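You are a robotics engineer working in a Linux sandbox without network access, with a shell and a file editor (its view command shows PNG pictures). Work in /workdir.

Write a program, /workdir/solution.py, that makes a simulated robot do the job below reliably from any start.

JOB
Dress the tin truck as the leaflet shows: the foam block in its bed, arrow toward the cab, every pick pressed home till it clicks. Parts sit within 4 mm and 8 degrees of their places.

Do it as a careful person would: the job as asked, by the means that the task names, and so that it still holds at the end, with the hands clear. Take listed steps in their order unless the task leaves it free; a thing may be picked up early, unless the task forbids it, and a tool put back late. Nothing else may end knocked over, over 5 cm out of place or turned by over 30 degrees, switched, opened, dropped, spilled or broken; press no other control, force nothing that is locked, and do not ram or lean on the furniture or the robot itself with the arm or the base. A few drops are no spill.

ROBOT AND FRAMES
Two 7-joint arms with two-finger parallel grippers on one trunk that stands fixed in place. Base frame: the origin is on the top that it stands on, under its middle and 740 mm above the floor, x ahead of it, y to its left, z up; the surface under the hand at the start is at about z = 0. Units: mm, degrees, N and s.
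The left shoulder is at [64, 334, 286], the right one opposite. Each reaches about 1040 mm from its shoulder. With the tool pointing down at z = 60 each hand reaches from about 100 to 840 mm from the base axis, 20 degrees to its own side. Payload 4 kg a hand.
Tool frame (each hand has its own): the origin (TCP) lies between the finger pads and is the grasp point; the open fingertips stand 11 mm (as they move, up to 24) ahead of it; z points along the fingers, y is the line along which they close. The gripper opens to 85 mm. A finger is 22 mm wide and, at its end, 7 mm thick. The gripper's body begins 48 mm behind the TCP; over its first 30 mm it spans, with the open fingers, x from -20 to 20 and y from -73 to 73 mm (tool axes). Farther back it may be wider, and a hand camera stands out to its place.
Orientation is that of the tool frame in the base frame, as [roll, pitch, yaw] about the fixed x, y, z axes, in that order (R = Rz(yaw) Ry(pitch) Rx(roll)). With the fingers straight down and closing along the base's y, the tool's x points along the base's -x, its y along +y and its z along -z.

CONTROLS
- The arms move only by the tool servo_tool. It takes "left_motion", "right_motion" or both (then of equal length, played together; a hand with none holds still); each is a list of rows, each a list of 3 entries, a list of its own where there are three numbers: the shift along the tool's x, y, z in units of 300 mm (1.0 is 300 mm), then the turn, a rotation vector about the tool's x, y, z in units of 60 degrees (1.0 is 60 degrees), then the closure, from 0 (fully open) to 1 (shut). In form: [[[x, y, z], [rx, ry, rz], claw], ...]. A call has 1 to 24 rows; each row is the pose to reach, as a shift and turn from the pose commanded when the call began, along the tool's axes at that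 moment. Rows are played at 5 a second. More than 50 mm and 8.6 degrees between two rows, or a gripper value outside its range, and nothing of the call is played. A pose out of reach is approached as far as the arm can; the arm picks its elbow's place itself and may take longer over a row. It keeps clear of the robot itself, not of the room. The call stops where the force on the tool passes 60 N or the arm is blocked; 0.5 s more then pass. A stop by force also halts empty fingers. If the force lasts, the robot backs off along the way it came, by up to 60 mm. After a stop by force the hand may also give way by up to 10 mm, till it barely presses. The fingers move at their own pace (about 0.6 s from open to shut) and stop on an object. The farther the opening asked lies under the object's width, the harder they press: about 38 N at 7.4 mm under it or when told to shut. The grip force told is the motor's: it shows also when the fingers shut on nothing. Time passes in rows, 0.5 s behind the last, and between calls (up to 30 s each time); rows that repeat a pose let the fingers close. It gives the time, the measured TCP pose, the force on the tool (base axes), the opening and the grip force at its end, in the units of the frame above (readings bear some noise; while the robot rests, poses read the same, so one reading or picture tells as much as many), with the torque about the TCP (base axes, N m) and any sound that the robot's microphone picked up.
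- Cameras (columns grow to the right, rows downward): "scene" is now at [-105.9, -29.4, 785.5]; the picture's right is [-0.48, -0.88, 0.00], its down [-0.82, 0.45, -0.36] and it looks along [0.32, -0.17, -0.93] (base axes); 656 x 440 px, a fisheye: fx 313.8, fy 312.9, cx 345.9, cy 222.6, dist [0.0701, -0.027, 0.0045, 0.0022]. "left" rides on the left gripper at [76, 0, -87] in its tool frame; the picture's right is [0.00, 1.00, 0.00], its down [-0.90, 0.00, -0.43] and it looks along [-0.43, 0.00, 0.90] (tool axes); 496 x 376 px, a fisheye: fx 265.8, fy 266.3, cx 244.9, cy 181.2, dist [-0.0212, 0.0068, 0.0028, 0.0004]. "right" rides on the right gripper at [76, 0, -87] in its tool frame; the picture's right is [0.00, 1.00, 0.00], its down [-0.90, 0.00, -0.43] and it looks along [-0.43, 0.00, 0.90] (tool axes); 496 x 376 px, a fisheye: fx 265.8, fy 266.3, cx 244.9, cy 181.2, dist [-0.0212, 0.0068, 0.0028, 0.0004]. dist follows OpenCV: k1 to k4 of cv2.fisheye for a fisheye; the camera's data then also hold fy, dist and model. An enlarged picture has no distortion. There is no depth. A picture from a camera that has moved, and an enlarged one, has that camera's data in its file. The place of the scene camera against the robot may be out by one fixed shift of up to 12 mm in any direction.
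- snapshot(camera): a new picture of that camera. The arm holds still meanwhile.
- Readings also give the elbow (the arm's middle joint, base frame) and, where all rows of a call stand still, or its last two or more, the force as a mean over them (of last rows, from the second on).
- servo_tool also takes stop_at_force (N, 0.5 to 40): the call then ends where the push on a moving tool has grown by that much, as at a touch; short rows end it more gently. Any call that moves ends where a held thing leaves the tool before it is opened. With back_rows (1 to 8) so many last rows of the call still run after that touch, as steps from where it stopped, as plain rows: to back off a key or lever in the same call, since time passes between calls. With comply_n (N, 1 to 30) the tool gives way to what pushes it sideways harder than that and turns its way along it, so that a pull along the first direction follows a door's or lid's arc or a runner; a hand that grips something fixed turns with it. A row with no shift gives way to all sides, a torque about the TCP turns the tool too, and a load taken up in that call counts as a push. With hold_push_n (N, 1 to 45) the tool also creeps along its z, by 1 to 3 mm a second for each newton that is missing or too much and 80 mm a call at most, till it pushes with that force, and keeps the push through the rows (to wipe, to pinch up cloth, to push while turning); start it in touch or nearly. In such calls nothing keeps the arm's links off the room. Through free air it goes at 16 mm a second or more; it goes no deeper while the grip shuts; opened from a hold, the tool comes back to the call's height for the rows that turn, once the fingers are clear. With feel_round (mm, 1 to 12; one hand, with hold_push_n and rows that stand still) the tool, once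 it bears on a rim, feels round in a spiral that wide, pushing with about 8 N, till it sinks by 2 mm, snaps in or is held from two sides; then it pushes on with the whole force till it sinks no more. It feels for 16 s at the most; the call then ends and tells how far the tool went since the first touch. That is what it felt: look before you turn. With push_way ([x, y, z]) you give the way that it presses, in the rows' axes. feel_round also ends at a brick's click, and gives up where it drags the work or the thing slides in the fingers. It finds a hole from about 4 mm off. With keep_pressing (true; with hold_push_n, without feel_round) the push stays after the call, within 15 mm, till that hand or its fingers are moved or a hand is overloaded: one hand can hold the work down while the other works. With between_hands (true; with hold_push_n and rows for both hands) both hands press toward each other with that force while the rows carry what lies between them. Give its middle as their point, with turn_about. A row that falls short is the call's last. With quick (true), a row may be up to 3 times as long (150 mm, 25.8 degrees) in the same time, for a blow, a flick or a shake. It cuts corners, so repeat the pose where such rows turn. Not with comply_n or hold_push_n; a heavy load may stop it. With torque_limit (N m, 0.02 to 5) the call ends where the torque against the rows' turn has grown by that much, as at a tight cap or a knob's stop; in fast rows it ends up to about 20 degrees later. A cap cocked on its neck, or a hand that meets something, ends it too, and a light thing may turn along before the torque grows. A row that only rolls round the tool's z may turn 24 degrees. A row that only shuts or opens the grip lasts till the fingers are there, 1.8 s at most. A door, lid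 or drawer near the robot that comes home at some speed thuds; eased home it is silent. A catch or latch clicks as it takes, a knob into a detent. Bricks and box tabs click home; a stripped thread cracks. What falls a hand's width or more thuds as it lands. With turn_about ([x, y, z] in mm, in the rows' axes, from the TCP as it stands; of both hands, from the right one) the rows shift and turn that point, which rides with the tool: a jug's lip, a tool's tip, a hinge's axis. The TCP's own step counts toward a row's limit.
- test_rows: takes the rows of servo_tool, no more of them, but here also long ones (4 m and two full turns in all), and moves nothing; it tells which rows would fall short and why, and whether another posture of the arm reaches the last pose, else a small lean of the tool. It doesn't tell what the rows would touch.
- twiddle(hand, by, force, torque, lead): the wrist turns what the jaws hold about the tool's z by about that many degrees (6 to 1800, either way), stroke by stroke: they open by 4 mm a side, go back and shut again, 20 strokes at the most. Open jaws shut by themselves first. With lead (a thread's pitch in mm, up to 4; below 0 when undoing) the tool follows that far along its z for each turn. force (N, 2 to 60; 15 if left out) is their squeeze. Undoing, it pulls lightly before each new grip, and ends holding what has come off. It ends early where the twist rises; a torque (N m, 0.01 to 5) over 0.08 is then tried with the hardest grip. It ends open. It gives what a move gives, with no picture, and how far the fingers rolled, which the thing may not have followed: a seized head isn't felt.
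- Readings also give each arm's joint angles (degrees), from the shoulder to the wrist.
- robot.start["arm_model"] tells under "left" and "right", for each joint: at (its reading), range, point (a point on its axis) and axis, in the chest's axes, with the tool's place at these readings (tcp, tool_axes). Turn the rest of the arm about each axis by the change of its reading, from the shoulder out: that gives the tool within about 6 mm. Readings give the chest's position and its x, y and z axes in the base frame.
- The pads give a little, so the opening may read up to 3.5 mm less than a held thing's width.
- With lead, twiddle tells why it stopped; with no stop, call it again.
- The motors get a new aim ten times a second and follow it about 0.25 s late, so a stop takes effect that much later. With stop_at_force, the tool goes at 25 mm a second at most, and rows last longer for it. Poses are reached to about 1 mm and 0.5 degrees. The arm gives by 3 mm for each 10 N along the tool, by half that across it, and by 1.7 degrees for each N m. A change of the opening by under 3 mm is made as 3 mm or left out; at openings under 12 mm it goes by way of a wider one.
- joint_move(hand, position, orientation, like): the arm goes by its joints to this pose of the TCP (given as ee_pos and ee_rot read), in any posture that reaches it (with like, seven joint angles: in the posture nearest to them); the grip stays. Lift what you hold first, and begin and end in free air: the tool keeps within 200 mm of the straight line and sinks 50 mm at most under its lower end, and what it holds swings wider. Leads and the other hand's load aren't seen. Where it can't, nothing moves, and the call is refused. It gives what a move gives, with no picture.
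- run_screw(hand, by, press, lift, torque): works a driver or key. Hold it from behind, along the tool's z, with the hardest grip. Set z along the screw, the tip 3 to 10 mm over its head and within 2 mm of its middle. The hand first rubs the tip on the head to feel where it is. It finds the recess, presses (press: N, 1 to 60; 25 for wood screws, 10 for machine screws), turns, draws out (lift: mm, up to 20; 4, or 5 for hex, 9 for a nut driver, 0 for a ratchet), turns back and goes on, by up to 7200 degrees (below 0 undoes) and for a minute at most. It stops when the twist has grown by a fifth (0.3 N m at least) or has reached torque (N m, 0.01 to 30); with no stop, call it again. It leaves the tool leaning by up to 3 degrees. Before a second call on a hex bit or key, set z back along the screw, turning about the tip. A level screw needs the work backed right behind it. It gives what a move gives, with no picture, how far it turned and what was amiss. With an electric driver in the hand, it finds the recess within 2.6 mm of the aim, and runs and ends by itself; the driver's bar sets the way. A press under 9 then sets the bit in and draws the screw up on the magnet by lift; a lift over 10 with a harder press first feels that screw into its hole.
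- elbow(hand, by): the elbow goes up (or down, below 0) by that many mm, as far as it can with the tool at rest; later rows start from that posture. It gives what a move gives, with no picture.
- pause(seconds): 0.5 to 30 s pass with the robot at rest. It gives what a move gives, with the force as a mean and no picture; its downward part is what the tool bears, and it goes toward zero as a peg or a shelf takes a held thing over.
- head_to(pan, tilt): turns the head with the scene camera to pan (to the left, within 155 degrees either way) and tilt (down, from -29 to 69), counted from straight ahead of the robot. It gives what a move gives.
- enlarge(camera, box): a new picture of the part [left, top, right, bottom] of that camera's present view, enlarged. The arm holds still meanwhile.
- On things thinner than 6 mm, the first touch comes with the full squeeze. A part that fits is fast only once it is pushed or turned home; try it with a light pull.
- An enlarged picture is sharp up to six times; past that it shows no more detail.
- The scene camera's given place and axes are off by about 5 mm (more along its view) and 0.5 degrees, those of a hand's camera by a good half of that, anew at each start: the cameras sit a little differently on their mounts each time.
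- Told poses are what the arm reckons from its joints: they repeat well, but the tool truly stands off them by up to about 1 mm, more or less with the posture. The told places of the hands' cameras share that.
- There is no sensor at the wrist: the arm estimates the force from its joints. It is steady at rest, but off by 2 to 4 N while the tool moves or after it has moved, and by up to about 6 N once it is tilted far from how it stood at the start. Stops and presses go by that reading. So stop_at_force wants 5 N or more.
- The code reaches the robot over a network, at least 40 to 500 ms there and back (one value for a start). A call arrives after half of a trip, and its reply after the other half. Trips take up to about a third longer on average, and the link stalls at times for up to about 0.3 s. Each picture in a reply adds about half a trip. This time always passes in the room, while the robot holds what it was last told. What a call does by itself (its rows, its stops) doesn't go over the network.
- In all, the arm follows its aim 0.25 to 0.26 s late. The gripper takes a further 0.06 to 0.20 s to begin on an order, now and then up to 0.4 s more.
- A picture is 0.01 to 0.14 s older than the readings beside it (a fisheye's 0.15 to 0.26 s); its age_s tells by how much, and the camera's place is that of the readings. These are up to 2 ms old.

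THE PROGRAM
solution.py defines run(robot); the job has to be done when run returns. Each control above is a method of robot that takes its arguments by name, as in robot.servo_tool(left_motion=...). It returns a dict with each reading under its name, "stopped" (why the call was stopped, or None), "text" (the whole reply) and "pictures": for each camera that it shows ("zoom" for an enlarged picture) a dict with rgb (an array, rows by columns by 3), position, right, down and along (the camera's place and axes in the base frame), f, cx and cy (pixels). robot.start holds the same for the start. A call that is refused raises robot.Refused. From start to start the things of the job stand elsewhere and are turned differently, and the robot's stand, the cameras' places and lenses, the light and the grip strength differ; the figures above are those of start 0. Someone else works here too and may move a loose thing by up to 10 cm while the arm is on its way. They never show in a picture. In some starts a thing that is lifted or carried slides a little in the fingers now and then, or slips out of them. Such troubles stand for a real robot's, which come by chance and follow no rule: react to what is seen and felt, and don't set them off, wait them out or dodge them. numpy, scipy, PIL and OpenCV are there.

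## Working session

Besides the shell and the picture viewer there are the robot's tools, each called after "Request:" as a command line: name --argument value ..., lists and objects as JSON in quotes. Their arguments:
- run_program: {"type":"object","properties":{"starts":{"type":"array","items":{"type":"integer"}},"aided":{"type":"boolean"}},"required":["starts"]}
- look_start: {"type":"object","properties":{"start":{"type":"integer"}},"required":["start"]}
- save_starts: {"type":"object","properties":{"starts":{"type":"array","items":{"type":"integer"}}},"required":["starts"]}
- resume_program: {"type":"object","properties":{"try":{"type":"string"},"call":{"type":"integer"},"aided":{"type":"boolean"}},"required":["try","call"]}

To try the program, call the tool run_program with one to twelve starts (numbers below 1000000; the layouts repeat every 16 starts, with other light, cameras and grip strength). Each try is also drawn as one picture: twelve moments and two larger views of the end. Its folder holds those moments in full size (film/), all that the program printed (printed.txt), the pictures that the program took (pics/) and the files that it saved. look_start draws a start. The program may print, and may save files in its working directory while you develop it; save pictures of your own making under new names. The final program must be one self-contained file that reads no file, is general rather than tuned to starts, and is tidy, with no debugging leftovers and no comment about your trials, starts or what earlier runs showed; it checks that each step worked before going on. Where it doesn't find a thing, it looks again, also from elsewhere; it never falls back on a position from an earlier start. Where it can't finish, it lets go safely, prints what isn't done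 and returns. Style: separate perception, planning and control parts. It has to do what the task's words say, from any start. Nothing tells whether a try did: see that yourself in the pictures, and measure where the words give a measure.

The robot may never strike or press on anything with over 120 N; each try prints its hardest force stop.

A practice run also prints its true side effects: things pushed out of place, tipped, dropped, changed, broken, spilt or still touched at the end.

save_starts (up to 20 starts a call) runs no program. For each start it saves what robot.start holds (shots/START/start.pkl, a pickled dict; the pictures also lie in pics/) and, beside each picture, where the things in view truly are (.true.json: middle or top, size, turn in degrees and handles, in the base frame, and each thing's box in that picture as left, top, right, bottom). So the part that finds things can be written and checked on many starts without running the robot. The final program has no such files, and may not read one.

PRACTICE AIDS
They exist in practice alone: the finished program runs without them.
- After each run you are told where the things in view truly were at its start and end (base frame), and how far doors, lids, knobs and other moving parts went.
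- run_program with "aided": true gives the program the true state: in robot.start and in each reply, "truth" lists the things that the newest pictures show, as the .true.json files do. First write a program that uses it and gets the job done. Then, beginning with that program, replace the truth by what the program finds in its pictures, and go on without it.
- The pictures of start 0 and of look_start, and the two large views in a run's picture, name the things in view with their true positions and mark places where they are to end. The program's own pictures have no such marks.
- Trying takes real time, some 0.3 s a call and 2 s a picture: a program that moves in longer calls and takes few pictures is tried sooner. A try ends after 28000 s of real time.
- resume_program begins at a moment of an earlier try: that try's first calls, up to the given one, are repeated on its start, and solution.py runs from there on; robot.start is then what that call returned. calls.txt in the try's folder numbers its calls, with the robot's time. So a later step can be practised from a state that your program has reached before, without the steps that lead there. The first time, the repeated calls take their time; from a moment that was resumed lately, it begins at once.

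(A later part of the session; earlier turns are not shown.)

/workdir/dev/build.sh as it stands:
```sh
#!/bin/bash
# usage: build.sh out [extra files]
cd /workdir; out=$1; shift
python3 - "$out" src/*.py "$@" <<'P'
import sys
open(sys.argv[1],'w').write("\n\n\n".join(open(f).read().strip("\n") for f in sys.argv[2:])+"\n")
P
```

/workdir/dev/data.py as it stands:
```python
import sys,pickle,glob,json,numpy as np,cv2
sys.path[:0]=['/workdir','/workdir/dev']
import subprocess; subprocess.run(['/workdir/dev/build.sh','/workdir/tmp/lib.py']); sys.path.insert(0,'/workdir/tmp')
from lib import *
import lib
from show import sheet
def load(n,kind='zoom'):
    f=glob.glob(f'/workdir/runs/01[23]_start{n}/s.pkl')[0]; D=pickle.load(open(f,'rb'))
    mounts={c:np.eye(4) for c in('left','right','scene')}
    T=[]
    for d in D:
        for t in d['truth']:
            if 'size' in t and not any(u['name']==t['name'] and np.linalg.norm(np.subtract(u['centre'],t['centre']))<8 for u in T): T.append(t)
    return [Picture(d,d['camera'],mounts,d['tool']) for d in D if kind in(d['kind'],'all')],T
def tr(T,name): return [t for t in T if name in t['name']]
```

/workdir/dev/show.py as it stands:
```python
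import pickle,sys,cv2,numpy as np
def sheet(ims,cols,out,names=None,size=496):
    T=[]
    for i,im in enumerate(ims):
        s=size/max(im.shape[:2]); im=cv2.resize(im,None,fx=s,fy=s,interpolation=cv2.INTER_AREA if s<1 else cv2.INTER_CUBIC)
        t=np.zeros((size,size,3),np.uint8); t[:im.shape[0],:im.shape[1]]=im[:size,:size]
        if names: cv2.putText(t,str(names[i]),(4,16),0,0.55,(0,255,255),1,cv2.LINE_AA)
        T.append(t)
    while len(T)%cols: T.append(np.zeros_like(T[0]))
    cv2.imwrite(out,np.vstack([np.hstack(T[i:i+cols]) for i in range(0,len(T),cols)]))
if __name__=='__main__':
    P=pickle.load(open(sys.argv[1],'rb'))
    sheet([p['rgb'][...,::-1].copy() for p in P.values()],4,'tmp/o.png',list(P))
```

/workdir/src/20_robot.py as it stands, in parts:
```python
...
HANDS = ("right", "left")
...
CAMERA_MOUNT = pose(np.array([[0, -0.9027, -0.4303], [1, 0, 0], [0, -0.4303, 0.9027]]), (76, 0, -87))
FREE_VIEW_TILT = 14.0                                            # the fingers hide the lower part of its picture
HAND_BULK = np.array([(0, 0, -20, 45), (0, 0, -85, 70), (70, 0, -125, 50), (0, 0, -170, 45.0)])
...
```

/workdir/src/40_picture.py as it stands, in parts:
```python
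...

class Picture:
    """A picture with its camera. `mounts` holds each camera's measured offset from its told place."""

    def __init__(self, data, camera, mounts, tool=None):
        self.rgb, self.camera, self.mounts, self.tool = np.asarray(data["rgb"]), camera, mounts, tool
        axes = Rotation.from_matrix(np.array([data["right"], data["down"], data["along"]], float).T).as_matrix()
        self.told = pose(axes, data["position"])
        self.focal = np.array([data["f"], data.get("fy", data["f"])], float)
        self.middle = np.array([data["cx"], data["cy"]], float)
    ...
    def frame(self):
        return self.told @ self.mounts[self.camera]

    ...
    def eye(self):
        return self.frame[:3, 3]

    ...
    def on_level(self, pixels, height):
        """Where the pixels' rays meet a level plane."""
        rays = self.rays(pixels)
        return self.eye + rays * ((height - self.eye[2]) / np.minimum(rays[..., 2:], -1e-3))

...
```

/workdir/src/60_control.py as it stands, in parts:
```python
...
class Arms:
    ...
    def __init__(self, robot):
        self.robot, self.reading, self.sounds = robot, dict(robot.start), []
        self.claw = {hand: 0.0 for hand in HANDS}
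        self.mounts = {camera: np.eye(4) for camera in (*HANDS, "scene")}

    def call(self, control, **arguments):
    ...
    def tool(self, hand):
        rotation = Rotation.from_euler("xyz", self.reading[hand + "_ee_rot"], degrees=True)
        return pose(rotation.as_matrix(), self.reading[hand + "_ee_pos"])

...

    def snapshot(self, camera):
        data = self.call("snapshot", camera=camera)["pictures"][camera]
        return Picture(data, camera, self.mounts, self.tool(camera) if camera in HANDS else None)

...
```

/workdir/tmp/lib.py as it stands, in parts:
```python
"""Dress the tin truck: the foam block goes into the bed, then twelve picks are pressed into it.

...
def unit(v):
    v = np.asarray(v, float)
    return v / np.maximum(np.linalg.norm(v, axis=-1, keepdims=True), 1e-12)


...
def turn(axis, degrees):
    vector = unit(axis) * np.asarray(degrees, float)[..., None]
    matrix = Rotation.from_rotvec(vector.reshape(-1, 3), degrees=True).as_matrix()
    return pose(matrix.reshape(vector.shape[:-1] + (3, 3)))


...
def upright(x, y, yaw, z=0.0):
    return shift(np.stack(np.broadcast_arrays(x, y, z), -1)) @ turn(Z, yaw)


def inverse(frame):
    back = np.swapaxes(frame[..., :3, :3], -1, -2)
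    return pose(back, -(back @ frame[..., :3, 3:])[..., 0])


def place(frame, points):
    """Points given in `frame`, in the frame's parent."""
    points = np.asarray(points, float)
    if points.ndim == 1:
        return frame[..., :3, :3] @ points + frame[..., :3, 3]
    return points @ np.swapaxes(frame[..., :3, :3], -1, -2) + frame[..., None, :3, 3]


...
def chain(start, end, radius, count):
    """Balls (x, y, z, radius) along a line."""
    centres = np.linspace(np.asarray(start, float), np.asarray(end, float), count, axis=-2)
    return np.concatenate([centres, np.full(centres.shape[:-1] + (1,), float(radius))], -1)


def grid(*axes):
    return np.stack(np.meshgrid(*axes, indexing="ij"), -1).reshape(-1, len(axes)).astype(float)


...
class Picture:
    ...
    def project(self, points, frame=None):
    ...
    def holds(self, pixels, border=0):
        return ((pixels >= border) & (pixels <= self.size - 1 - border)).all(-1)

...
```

View /workdir/tmp/o.png

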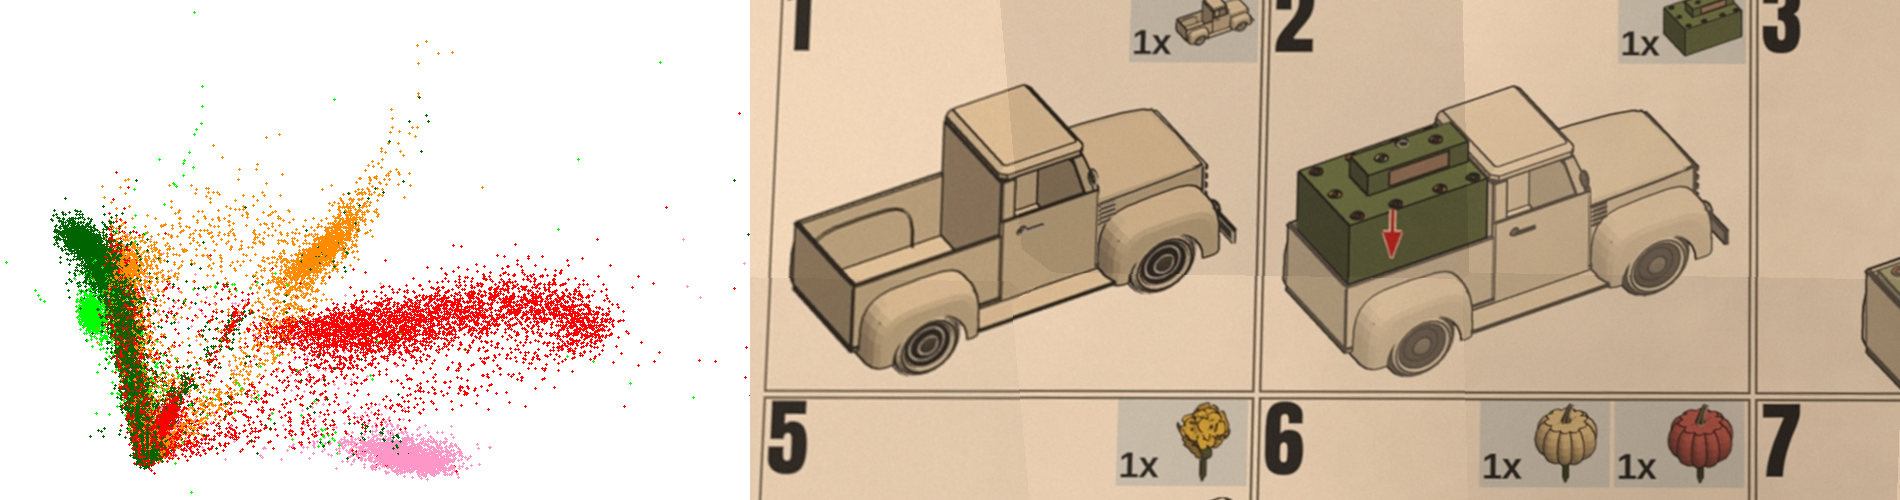

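```bash
cd /workdir; cat > tmp/t.py <<'E'
import sys; sys.path.insert(0,'/workdir/dev')
from data import *
S=2
U,V=np.meshgrid(np.arange(-235,235,1/S),np.arange(110,-110,-1/S))
planes={'z118':np.stack([U,V,U*0+118],-1),'z75':np.stack([U,V,U*0+75],-1),'z212':np.stack([U,V,U*0+212],-1),'z140':np.stack([U,V,U*0+140],-1),'y90':np.stack([U,U*0+90,V+110],-1),'y65':np.stack([U,U*0+65,V+110],-1)}
acc={k:[np.zeros(U.shape+(3,)),np.zeros(U.shape)+1e-6] for k in planes}
for n in (16,17,18,20,24,25,26,27,29,30,31):
    P,T=load(n,'all'); t=tr(T,'tin truck')[0]; F=upright(t['centre'][0],t['centre'][1],t['yaw'])
    for p in P:
        e=place(inverse(F),p.eye)
        for k,Xp in planes.items():
            if k[0]=='z' and p.lens is not None: continue
            if k[0]=='y':
                if abs(e[1])<140 or abs(e[0])>260: continue
                Xp=Xp*[1,np.sign(e[1]),1]
            uv=p.project(place(F,Xp.reshape(-1,3))).reshape(*U.shape,2).astype('f4')
            m=p.holds(uv,2)&(uv[...,1]<(450 if p.lens is None else 215))
            acc[k][0]+=cv2.remap(p.rgb[...,::-1].copy(),uv[...,0],uv[...,1],cv2.INTER_LINEAR)*m[...,None]; acc[k][1]+=m
O=[]
for k,(a,w) in acc.items():
    im=np.clip(a/w[...,None]*1.25,0,255).astype('u1')
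    for g in range(-200,201,50): cv2.line(im,((g+235)*S,0),((g+235)*S,8),(0,0,255)); cv2.putText(im,str(g),((g+235)*S-10,20),0,.4,(0,0,255))
    for g in range(-100,101,20): cv2.line(im,(0,(110-g)*S),(8,(110-g)*S),(0,0,255)); cv2.putText(im,str(g if k[0]=='z' else g+110),(10,(110-g)*S+4),0,.4,(0,0,255))
    cv2.putText(im,k,(60,40),0,.7,(255,0,0)); O.append(im)
cv2.imwrite('tmp/o.png',np.vstack([np.hstack(O[i:i+2]) for i in (0,2,4)]))
E
python3 tmp/t.py
```

```text
(no output)
```

View /workdir/tmp/o.png

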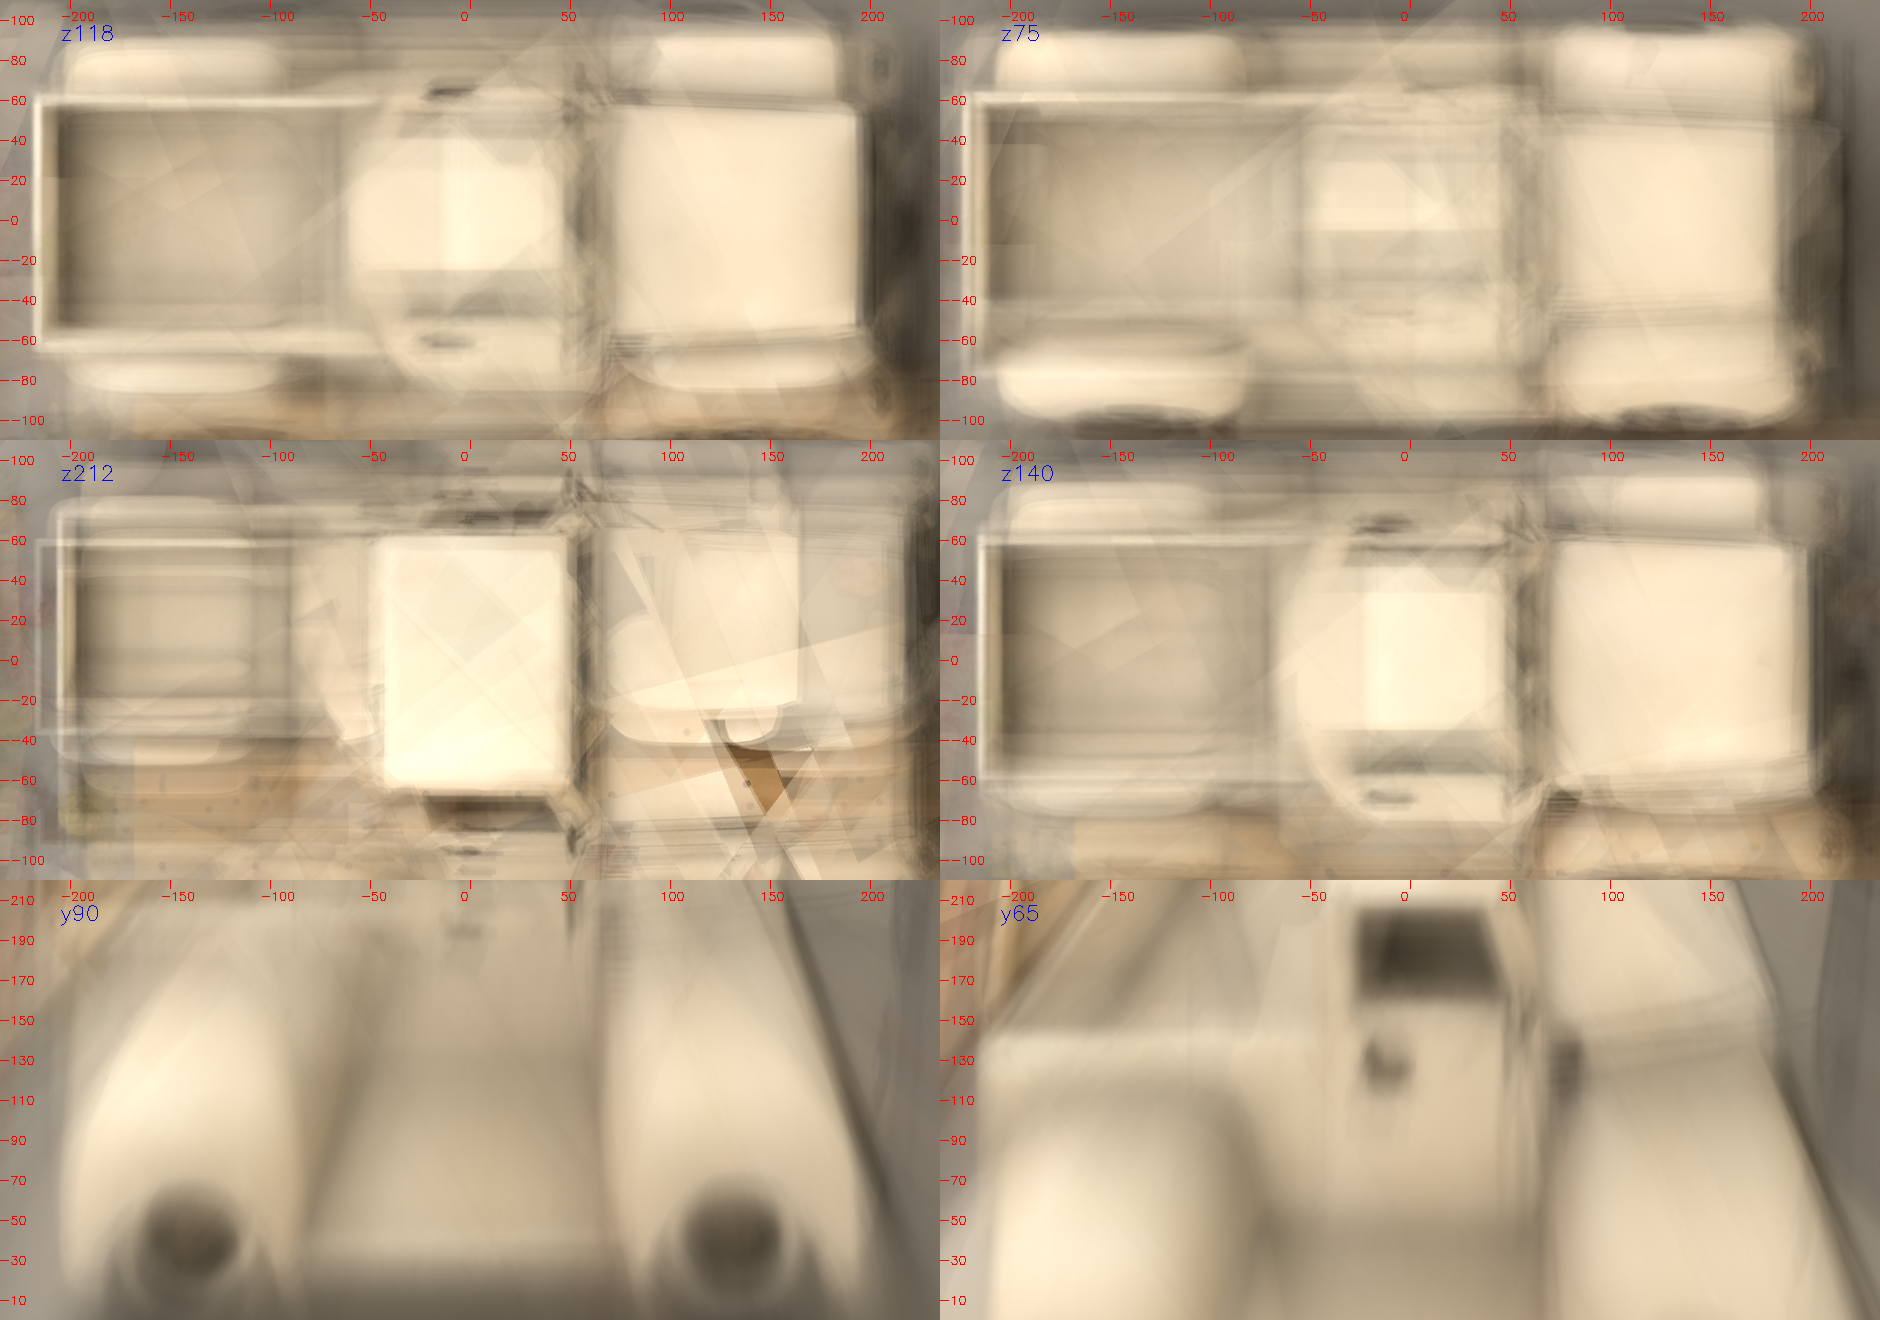

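```bash
cd /workdir; cat > src/30_things.py <<'E'
# =============================================================================
# Models of the things. Boxes are rows (x0, x1, y0, y1, z0, z1) in the thing's own frame.
# =============================================================================

class Outline:
    """Samples of a thing's silhouette.

    Each sample is the outermost point of a padded ellipsoid, in a direction across the line of sight that
    is set by an edge `along` and a `bearing` from it; `outward`, if given, tells which side is outside.
    """

    def __init__(self, *groups):
        samples = [sample for group in groups for sample in group]
        for key in samples[0]:
            setattr(self, key, np.array([sample[key] for sample in samples]))

    def contour(self, frames, eye):
        """The samples' places and outward directions, in the base frame, as seen from `eye`."""
        sight = unit(self.centre - place(inverse(frames), eye)[..., None, :])
        side = unit(np.cross(self.along, sight))
        side *= np.where((side * self.outward).sum(-1, keepdims=True) < 0, -1, 1)
        bearing = np.radians(self.bearing)[:, None]
        normal = side * np.cos(bearing) + np.cross(sight, side) * np.sin(bearing)
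        points = self.centre + self.radii * unit(self.radii * normal) + self.pad[:, None] * normal
        return place(frames, points), normal @ np.swapaxes(frames[..., :3, :3], -1, -2)


def sample(part, colour, centre, slack, radii=(0, 0, 0), pad=0.0, along=Z, bearing=0.0, outward=(0, 0, 0)):
    return dict(part=part, colour=colour, centre=np.array(centre, float), slack=slack, radii=np.array(radii, float),
                pad=pad, along=along, bearing=float(bearing), outward=np.array(outward, float))


def stem_samples(colour, heights, radius=2.5):
    return [sample("stem", colour, z * Z, 0.25, pad=radius, bearing=bearing) for z in heights for bearing in (0, 180)]


def foot_samples(colour, length):
    """The pointed stem and the collar's underside."""
    return (stem_samples(colour, np.linspace(7.5 - length, -3, 7))
            + [sample("stem", colour, (2 - length) * Z, 0.6, pad=1.0, bearing=bearing) for bearing in (0, 180, 270)]
            + [sample("stem", colour, 0 * Z, 0.4, radii=(7, 7, 0.7), bearing=bearing) for bearing in (5, 175)]
            + [sample("stem", colour, (x, 0, 0), 9.0, bearing=270) for x in ()])


def head_samples(colour, height, radii, pad, slack):
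    return [sample("head", colour, height * Z, slack, radii, pad, bearing=bearing) for bearing in range(0, 360, 15)]


def polygon_samples(colour, corners, normal, spacing, slack, radii=(0, 0, 0)):
    """The edges of a flat polygon whose corners run anticlockwise about `normal`."""
    corners, samples = np.array(corners, float), []
    for a, b in zip(corners, np.roll(corners, -1, 0)):
        count, along = max(1, round(np.linalg.norm(b - a) / spacing)), unit(b - a)
        samples += [sample("head", colour, a + (b - a) * (k + 0.5) / count, slack, radii, along=along,
                           outward=np.cross(along, normal)) for k in range(count)]
    return samples


def block_outline(colour, box):
    x0, x1, y0, y1, z0, z1 = box
    corners = [(x, y, (z0 + z1) / 2) for x, y in ((x0, y0), (x1, y0), (x1, y1), (x0, y1))]
    return Outline(polygon_samples(colour, corners, Z, 14, 1.0, (0, 0, (z1 - z0) / 2)))


@dataclass(eq=False)
class Kind:
    """A kind of pick. Its frame lies under the collar, z toward the head, x along a blade or board."""
    name: str
    colour: str
    foot: float           # length of the stem under the collar
    head: float           # height of the head's middle
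    top: float
    girth: float          # the head's thickness between the fingers
    span: float           # the head's width
    flat: bool
    outline: Outline
    balls: np.ndarray
    bare: list            # heights at which the bare stem can be pinched

    @property
    def tip(self):
        return -self.foot * Z


def foot_balls(length):
    return np.vstack([chain((2 - length) * Z, -3 * Z, 2.5, 6), [(0, 0, 4, 6.5)]])


def blossom(colour):
    outline = Outline(foot_samples("stem", 28), head_samples(colour, 22.5, (0, 0, 0), 19.0, 2.5))
    balls = np.vstack([foot_balls(28), [(0, 0, 19.5, 22.5)]])
    return Kind(colour + " blossom", colour, 28, 19.5, 42, 45, 45, False, outline, balls, [-16])


def pumpkin(colour, radius, bottom, top):
    middle, half = (bottom + top) / 2, (top - bottom) / 2
    core = radius - half + 3
    outline = Outline(foot_samples("stem", 24), head_samples(colour, middle, (core, core, 3), half - 3, 1.0))
    ring = (turn(Z, np.arange(0, 360, 45.0))[:, :3, 0] * (radius - half) + middle * Z)
    balls = np.vstack([foot_balls(24), np.column_stack([ring, np.full(8, half)]), chain(top * Z, (top + 11) * Z, 3, 3)])
    return Kind(colour + " pumpkin", colour, 24, middle, top, 2 * radius, 2 * radius, False, outline, balls, [-14])


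def leaf(colour, base):
    edge = [(3, 0), (11, 10), (16, 24), (15, 38), (10, 52), (3, 64)]
    corners = [(x, 0, base + z) for x, z in edge] + [(-x, 0, base + z) for x, z in edge[::-1]]
    paint = "stem" if colour == "green" else colour
    outline = Outline(foot_samples("stem", 28), stem_samples("stem", np.arange(13, base - 3, 6), 2.25),
                      polygon_samples(paint, corners, -Y, 6, 3.0))
    blade = [(x * side, 0, base + z, 2.5) for x, z in ((13, 10), (18, 22), (18, 34), (13, 47), (7, 58), (8, 28))
             for side in (-1, 1)]
    balls = np.vstack([foot_balls(28), chain(13 * Z, (base + 63) * Z, 2.5, (base + 50) // 7), blade])
    return Kind(colour + " leaf", paint, 28, base + 30, base + 65, 2, 36, True, outline, balls,
                [-16, *range(base - 18, 21, -12)])


def sign():
    corners = [(-33, 0, 68), (33, 0, 68), (33, 0, 94), (-33, 0, 94)]
    outline = Outline(foot_samples("wood", 24), stem_samples("wood", np.arange(12, 62, 7)),
                      polygon_samples("black", corners, -Y, 7, 0.8, (0, 2.5, 0)))
    balls = np.vstack([foot_balls(24), chain(12 * Z, 66 * Z, 2.5, 8), grid(range(-30, 31, 12), [0], [71, 81, 91], [3])])
    return Kind("sign", "black", 24, 81, 94, 5, 36, True, outline, balls, [-14, 24, 36, 48])


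ORANGE, PURPLE, YELLOW = blossom("orange"), blossom("purple"), blossom("yellow")
CREAM, PINK = pumpkin("cream", 25, 5, 39), pumpkin("pink", 28, 4, 44)
RED, GREEN, SIGN = leaf("red", 51), leaf("green", 93), sign()

# The leaflet's steps: which pick goes into which hole of the foam (x toward the cab, z from its foot).
LEAFLET = [(ORANGE, (31, -45, 85)), (ORANGE, (-21, 45, 85)), (PURPLE, (-21, -45, 85)), (PURPLE, (31, 45, 85)),
           (YELLOW, (-67, 0, 85)), (CREAM, (-13, 0, 112)), (PINK, (51, 0, 112)),
           (RED, (-65, -43, 85)), (RED, (-65, 43, 85)), (GREEN, (70, -45, 85)), (GREEN, (70, 45, 85)),
           (SIGN, (18, 12, 112))]
KINDS = list(dict.fromkeys(kind for kind, _ in LEAFLET))
HOLES = np.array([hole for _, hole in LEAFLET], float)
RING_RADIUS = 6.8

FOAM_BOXES = np.array([(-81, 81, -53.5, 53.5, 0, 85), (-39, 81, -19, 19, 85, 112.0)])
LONG_RACK = np.array([(-210, 210, -30, 30, 0, 34.0)])
SQUARE_RACK = np.array([(-100, 100, -62.5, 62.5, 0, 34.0)])
TRUCK_BOXES = np.array([
    (-217.5, -48, -62, 62, 40, 126), (-48, 66, -65, 65, 40, 214), (66, 206, -62, 62, 40, 150),
    (196, 217.5, -85, 85, 34, 60), (-85, 72, -92, 92, 34, 46),
    (-206, -80, -93.5, 93.5, 36, 100), (70, 200, -93.5, 93.5, 36, 105),
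    *((x - 26, x + 26, y - 13, y + 13, 0, 40) for x in (-142, 133) for y in (-78, 78))], float)
BED_FLOOR = np.array([-131.0, 0, 46])
BED_RIM = dict(rear=-216.0, front=-55.0, side=60.5, height=124.0)
EASEL_BOXES = np.array([(-200, -12 * step, -212, 212, 0, 27 * (step + 1)) for step in range(10)], float)
TABLE_BOX = (0, 660, -960, 380)                                  # x and y within which things may lie
E
sed -i '/for x in ()\])/d' src/30_things.py; sed -i 's/for bearing in (5, 175)\]$/for bearing in (5, 175)])/' src/30_things.py
python3 - <<'E'
p='/workdir/src/40_picture.py'; s=open(p).read()
a=s.index('class Picture'); b=s.index("        axes = ")
s=s[:a]+'''# Each colour is a stretch in the plane (log red/green, log green/blue), counted from the table's grey.
PALETTE = {
    "grey": [(-0.08, -0.1), (0.0, 0.02)], "tin": [(0.0, 0.07), (0.02, 0.1)], "cream": [(0.02, 0.16), (0.06, 0.26)],
    "wood": [(0.14, 0.27), (0.23, 0.43)], "orange": [(0.31, 0.45), (0.6, 0.85)], "yellow": [(0.1, 0.72), (0.25, 1.6)],
    "red": [(0.42, 0.27), (1.1, 0.36)], "pink": [(0.42, -0.01), (0.7, -0.04)], "purple": [(0.2, -0.26), (0.55, -0.7)],
    "stem": [(-0.07, 0.31), (-0.13, 0.6)], "foam": [(-0.16, 0.27), (-0.18, 0.36)]}
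CHROMA_LOW, CHROMA_STEP, CHROMA_CELLS = -0.9, 0.0125, 208


@functools.lru_cache(maxsize=None)
def colour_table():
    """For each colour, how surely each cell of the chroma plane belongs to it."""
    cells = grid(*[CHROMA_LOW + CHROMA_STEP * (np.arange(CHROMA_CELLS) + 0.5)] * 2)
    distances = []
    for a, b in map(np.array, PALETTE.values()):
        share = np.clip((cells - a) @ (b - a) / np.sum((b - a) ** 2), 0, 1)
        distances.append(np.linalg.norm(cells - a - share[:, None] * (b - a), axis=1))
    likelihood = np.exp((np.min(distances, 0) - distances) / 0.025)
    return dict(zip(PALETTE, (likelihood / likelihood.sum(0)).astype(np.float32)))


@dataclass(eq=False)
class Camera:
    name: str
    mount: np.ndarray = field(default_factory=lambda: np.eye(4))      # its true place, from its told one
    grey: np.ndarray = field(default_factory=lambda: np.zeros(2))     # the chroma that it gives the table


class Picture:
    """A picture with its camera's place and lens, and the pose of the tool that carries the camera."""

    def __init__(self, data, camera, tool):
        self.rgb, self.camera, self.tool, self.maps = np.asarray(data["rgb"]), camera, tool, {}
'''+s[b:]
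s=s.replace("self.mounts[self.camera]","self.camera.mount")
s+='''
    def sees(self, point, border=0):
        """Whether a point lies in the picture, above the part that the fingers hide."""
        pixel = self.project(point)
        return self.holds(pixel, border) & ((self.lens is None) | (pixel[..., 1] < FINGER_ROW))

    def logs(self):
        return np.log(cv2.GaussianBlur(self.rgb.astype(np.float32), (0, 0), 0.7) + 6)

    def chroma(self):
        return -np.diff(self.logs(), axis=-1)

    def map(self, colour, blur=0.0):
        """How surely each pixel has the colour; "light" is the log brightness against the table's."""
        blur = round(blur)
        if "cells" not in self.maps:
            cells = np.clip((self.chroma() - self.camera.grey - CHROMA_LOW) / CHROMA_STEP, 0, CHROMA_CELLS - 1)
            self.maps["cells"] = (cells.astype(int) @ (CHROMA_CELLS, 1)).astype(np.uint16)
        if (colour, blur) not in self.maps:
            if blur:
                values = cv2.GaussianBlur(self.map(colour), (0, 0), blur)
            elif colour == "light":
                light = self.logs().mean(-1)
                table = light[self.map("grey") > 0.5]
                values = light - np.percentile(table if table.size > light.size / 8 else light, 60)
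            elif colour == "black":
                plain = self.map("grey") + self.map("tin") + self.map("cream")
                values = plain * np.clip((-0.55 - self.map("light")) / 0.3, 0, 1)
            elif colour == "white":
                values = (self.map("tin") + self.map("cream") / 2) * np.clip((self.map("light") + 0.4) / 0.4, 0, 1)
            else:
                values = colour_table()[colour][self.maps["cells"]]
            self.maps[colour, blur] = values.astype(np.float32)
        return self.maps[colour, blur]

    def forget(self):
        self.maps.clear()

    def read(self, colours, points, blur=0.0):
        """Map values at points (..., sample, k, 3) with one colour for each sample; nan outside the picture."""
        pixels, values = self.project(points), np.empty(points.shape[:-1], np.float32)
        for colour in set(colours):
            some = np.asarray(colours) == colour
            values[..., some, :] = look_up(self.map(colour, blur), pixels[..., some, :, :])
        return values


def look_up(image, pixels):
    flat = np.clip(pixels.reshape(-1, 2), -9, 9999).astype(np.float32)
    padded = np.resize(flat, (-(-len(flat) // 512), 512, 2))
    values = cv2.remap(image, padded, None, cv2.INTER_LINEAR, borderValue=np.nan)
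    return values.ravel()[:len(flat)].reshape(pixels.shape[:-1])


def table_grey(pictures):
    """The commonest chroma on the table."""
    found = []
    for picture in pictures:
        pixels = grid(*(range(0, size, 6) for size in picture.size))
        x, y, _ = picture.on_level(pixels, 0).T
        inside = pixels[(x > 80) & (x < 520) & (y > -850) & (y < 350)].astype(int)
        found.append(cv2.blur(picture.chroma(), (5, 5))[inside[:, 1], inside[:, 0]])
    counts, *edges = np.histogram2d(*np.vstack(found).T, bins=[np.arange(-0.4, 0.5, 0.01)] * 2)
    peak = np.unravel_index(cv2.GaussianBlur(counts, (0, 0), 1.5).argmax(), counts.shape)
    return np.array([edge[index] + 0.005 for edge, index in zip(edges, peak)])
'''
open(p,'w').write(s)
p='/workdir/src/20_robot.py'; s=open(p).read()
s=s.replace("FREE_VIEW_TILT = 14.0                                            # the fingers hide the lower part of its picture","FINGER_ROW = 225                                                 # the fingers hide the picture below this row\nFREE_VIEW_TILT = 14.0                                            # to the middle of the part above it")
open(p,'w').write(s)
p='/workdir/src/60_control.py'; s=open(p).read()
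s=s.replace('self.mounts = {camera: np.eye(4) for camera in (*HANDS, "scene")}','self.cameras = {hand: Camera(hand) for hand in HANDS}')
a=s.index('    def snapshot')
s=s[:a]+'''    def snapshot(self, hand):
        return Picture(self.call("snapshot", camera=hand)["pictures"][hand], self.cameras[hand], self.tool(hand))

    def enlarge(self, hand, box):
        reply = self.call("enlarge", camera=hand, box=[int(round(edge)) for edge in box])
        return Picture(reply["pictures"]["zoom"], self.cameras[hand], self.tool(hand))
'''
open(p,'w').write(s)
p='/workdir/dev/data.py'; s=open(p).read()
s=s.replace("mounts={c:np.eye(4) for c in('left','right','scene')}","C={c:Camera(c) for c in HANDS}")
s=s.replace("    return [Picture(d,d['camera'],mounts,d['tool']) for d in D if kind in(d['kind'],'all')],T","""    for c in HANDS: C[c].grey=table_grey([Picture(d,C[c],d['tool']) for d in D if d['kind']=='zoom' and d['camera']==c])
    return [Picture(d,C[d['camera']],d['tool']) for d in D if kind in(d['kind'],'all')],T""")
s+='''
COL=dict(grey=(90,90,90),tin=(230,230,230),cream=(150,230,255),wood=(40,70,120),orange=(0,140,255),yellow=(0,255,255),red=(0,0,255),pink=(200,150,255),purple=(180,0,180),stem=(0,130,0),foam=(200,255,0))
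def paint(p):
    im=sum(p.map(c)[...,None]*np.array(v) for c,v in COL.items())*(1-p.map('black'))[...,None]
    return im.astype('u1')
'''
open(p,'w').write(s)
E
cat > tmp/t.py <<'E'
import sys; sys.path.insert(0,'/workdir/dev')
from data import *
O=[]
for n,ks in((30,(0,4,7)),(28,(0,4,8)),(27,(1,4,7)),(19,(0,4,7))):
    P,T=load(n); print(n,[np.round(p.camera.grey,2) for p in (P[0],P[-1])])
    for k in ks: O+=[paint(P[k])]
sheet(O,4,'tmp/o.png',size=420)
E
python3 tmp/t.py
```

```text
30 [array([0.05, 0.08]), array([0.1 , 0.12])]
28 [array([0.11, 0.12]), array([0.18, 0.15])]
27 [array([0.07, 0.12]), array([-0.04,  0.05])]
19 [array([0.07, 0.14]), array([-0.01,  0.06])]
```

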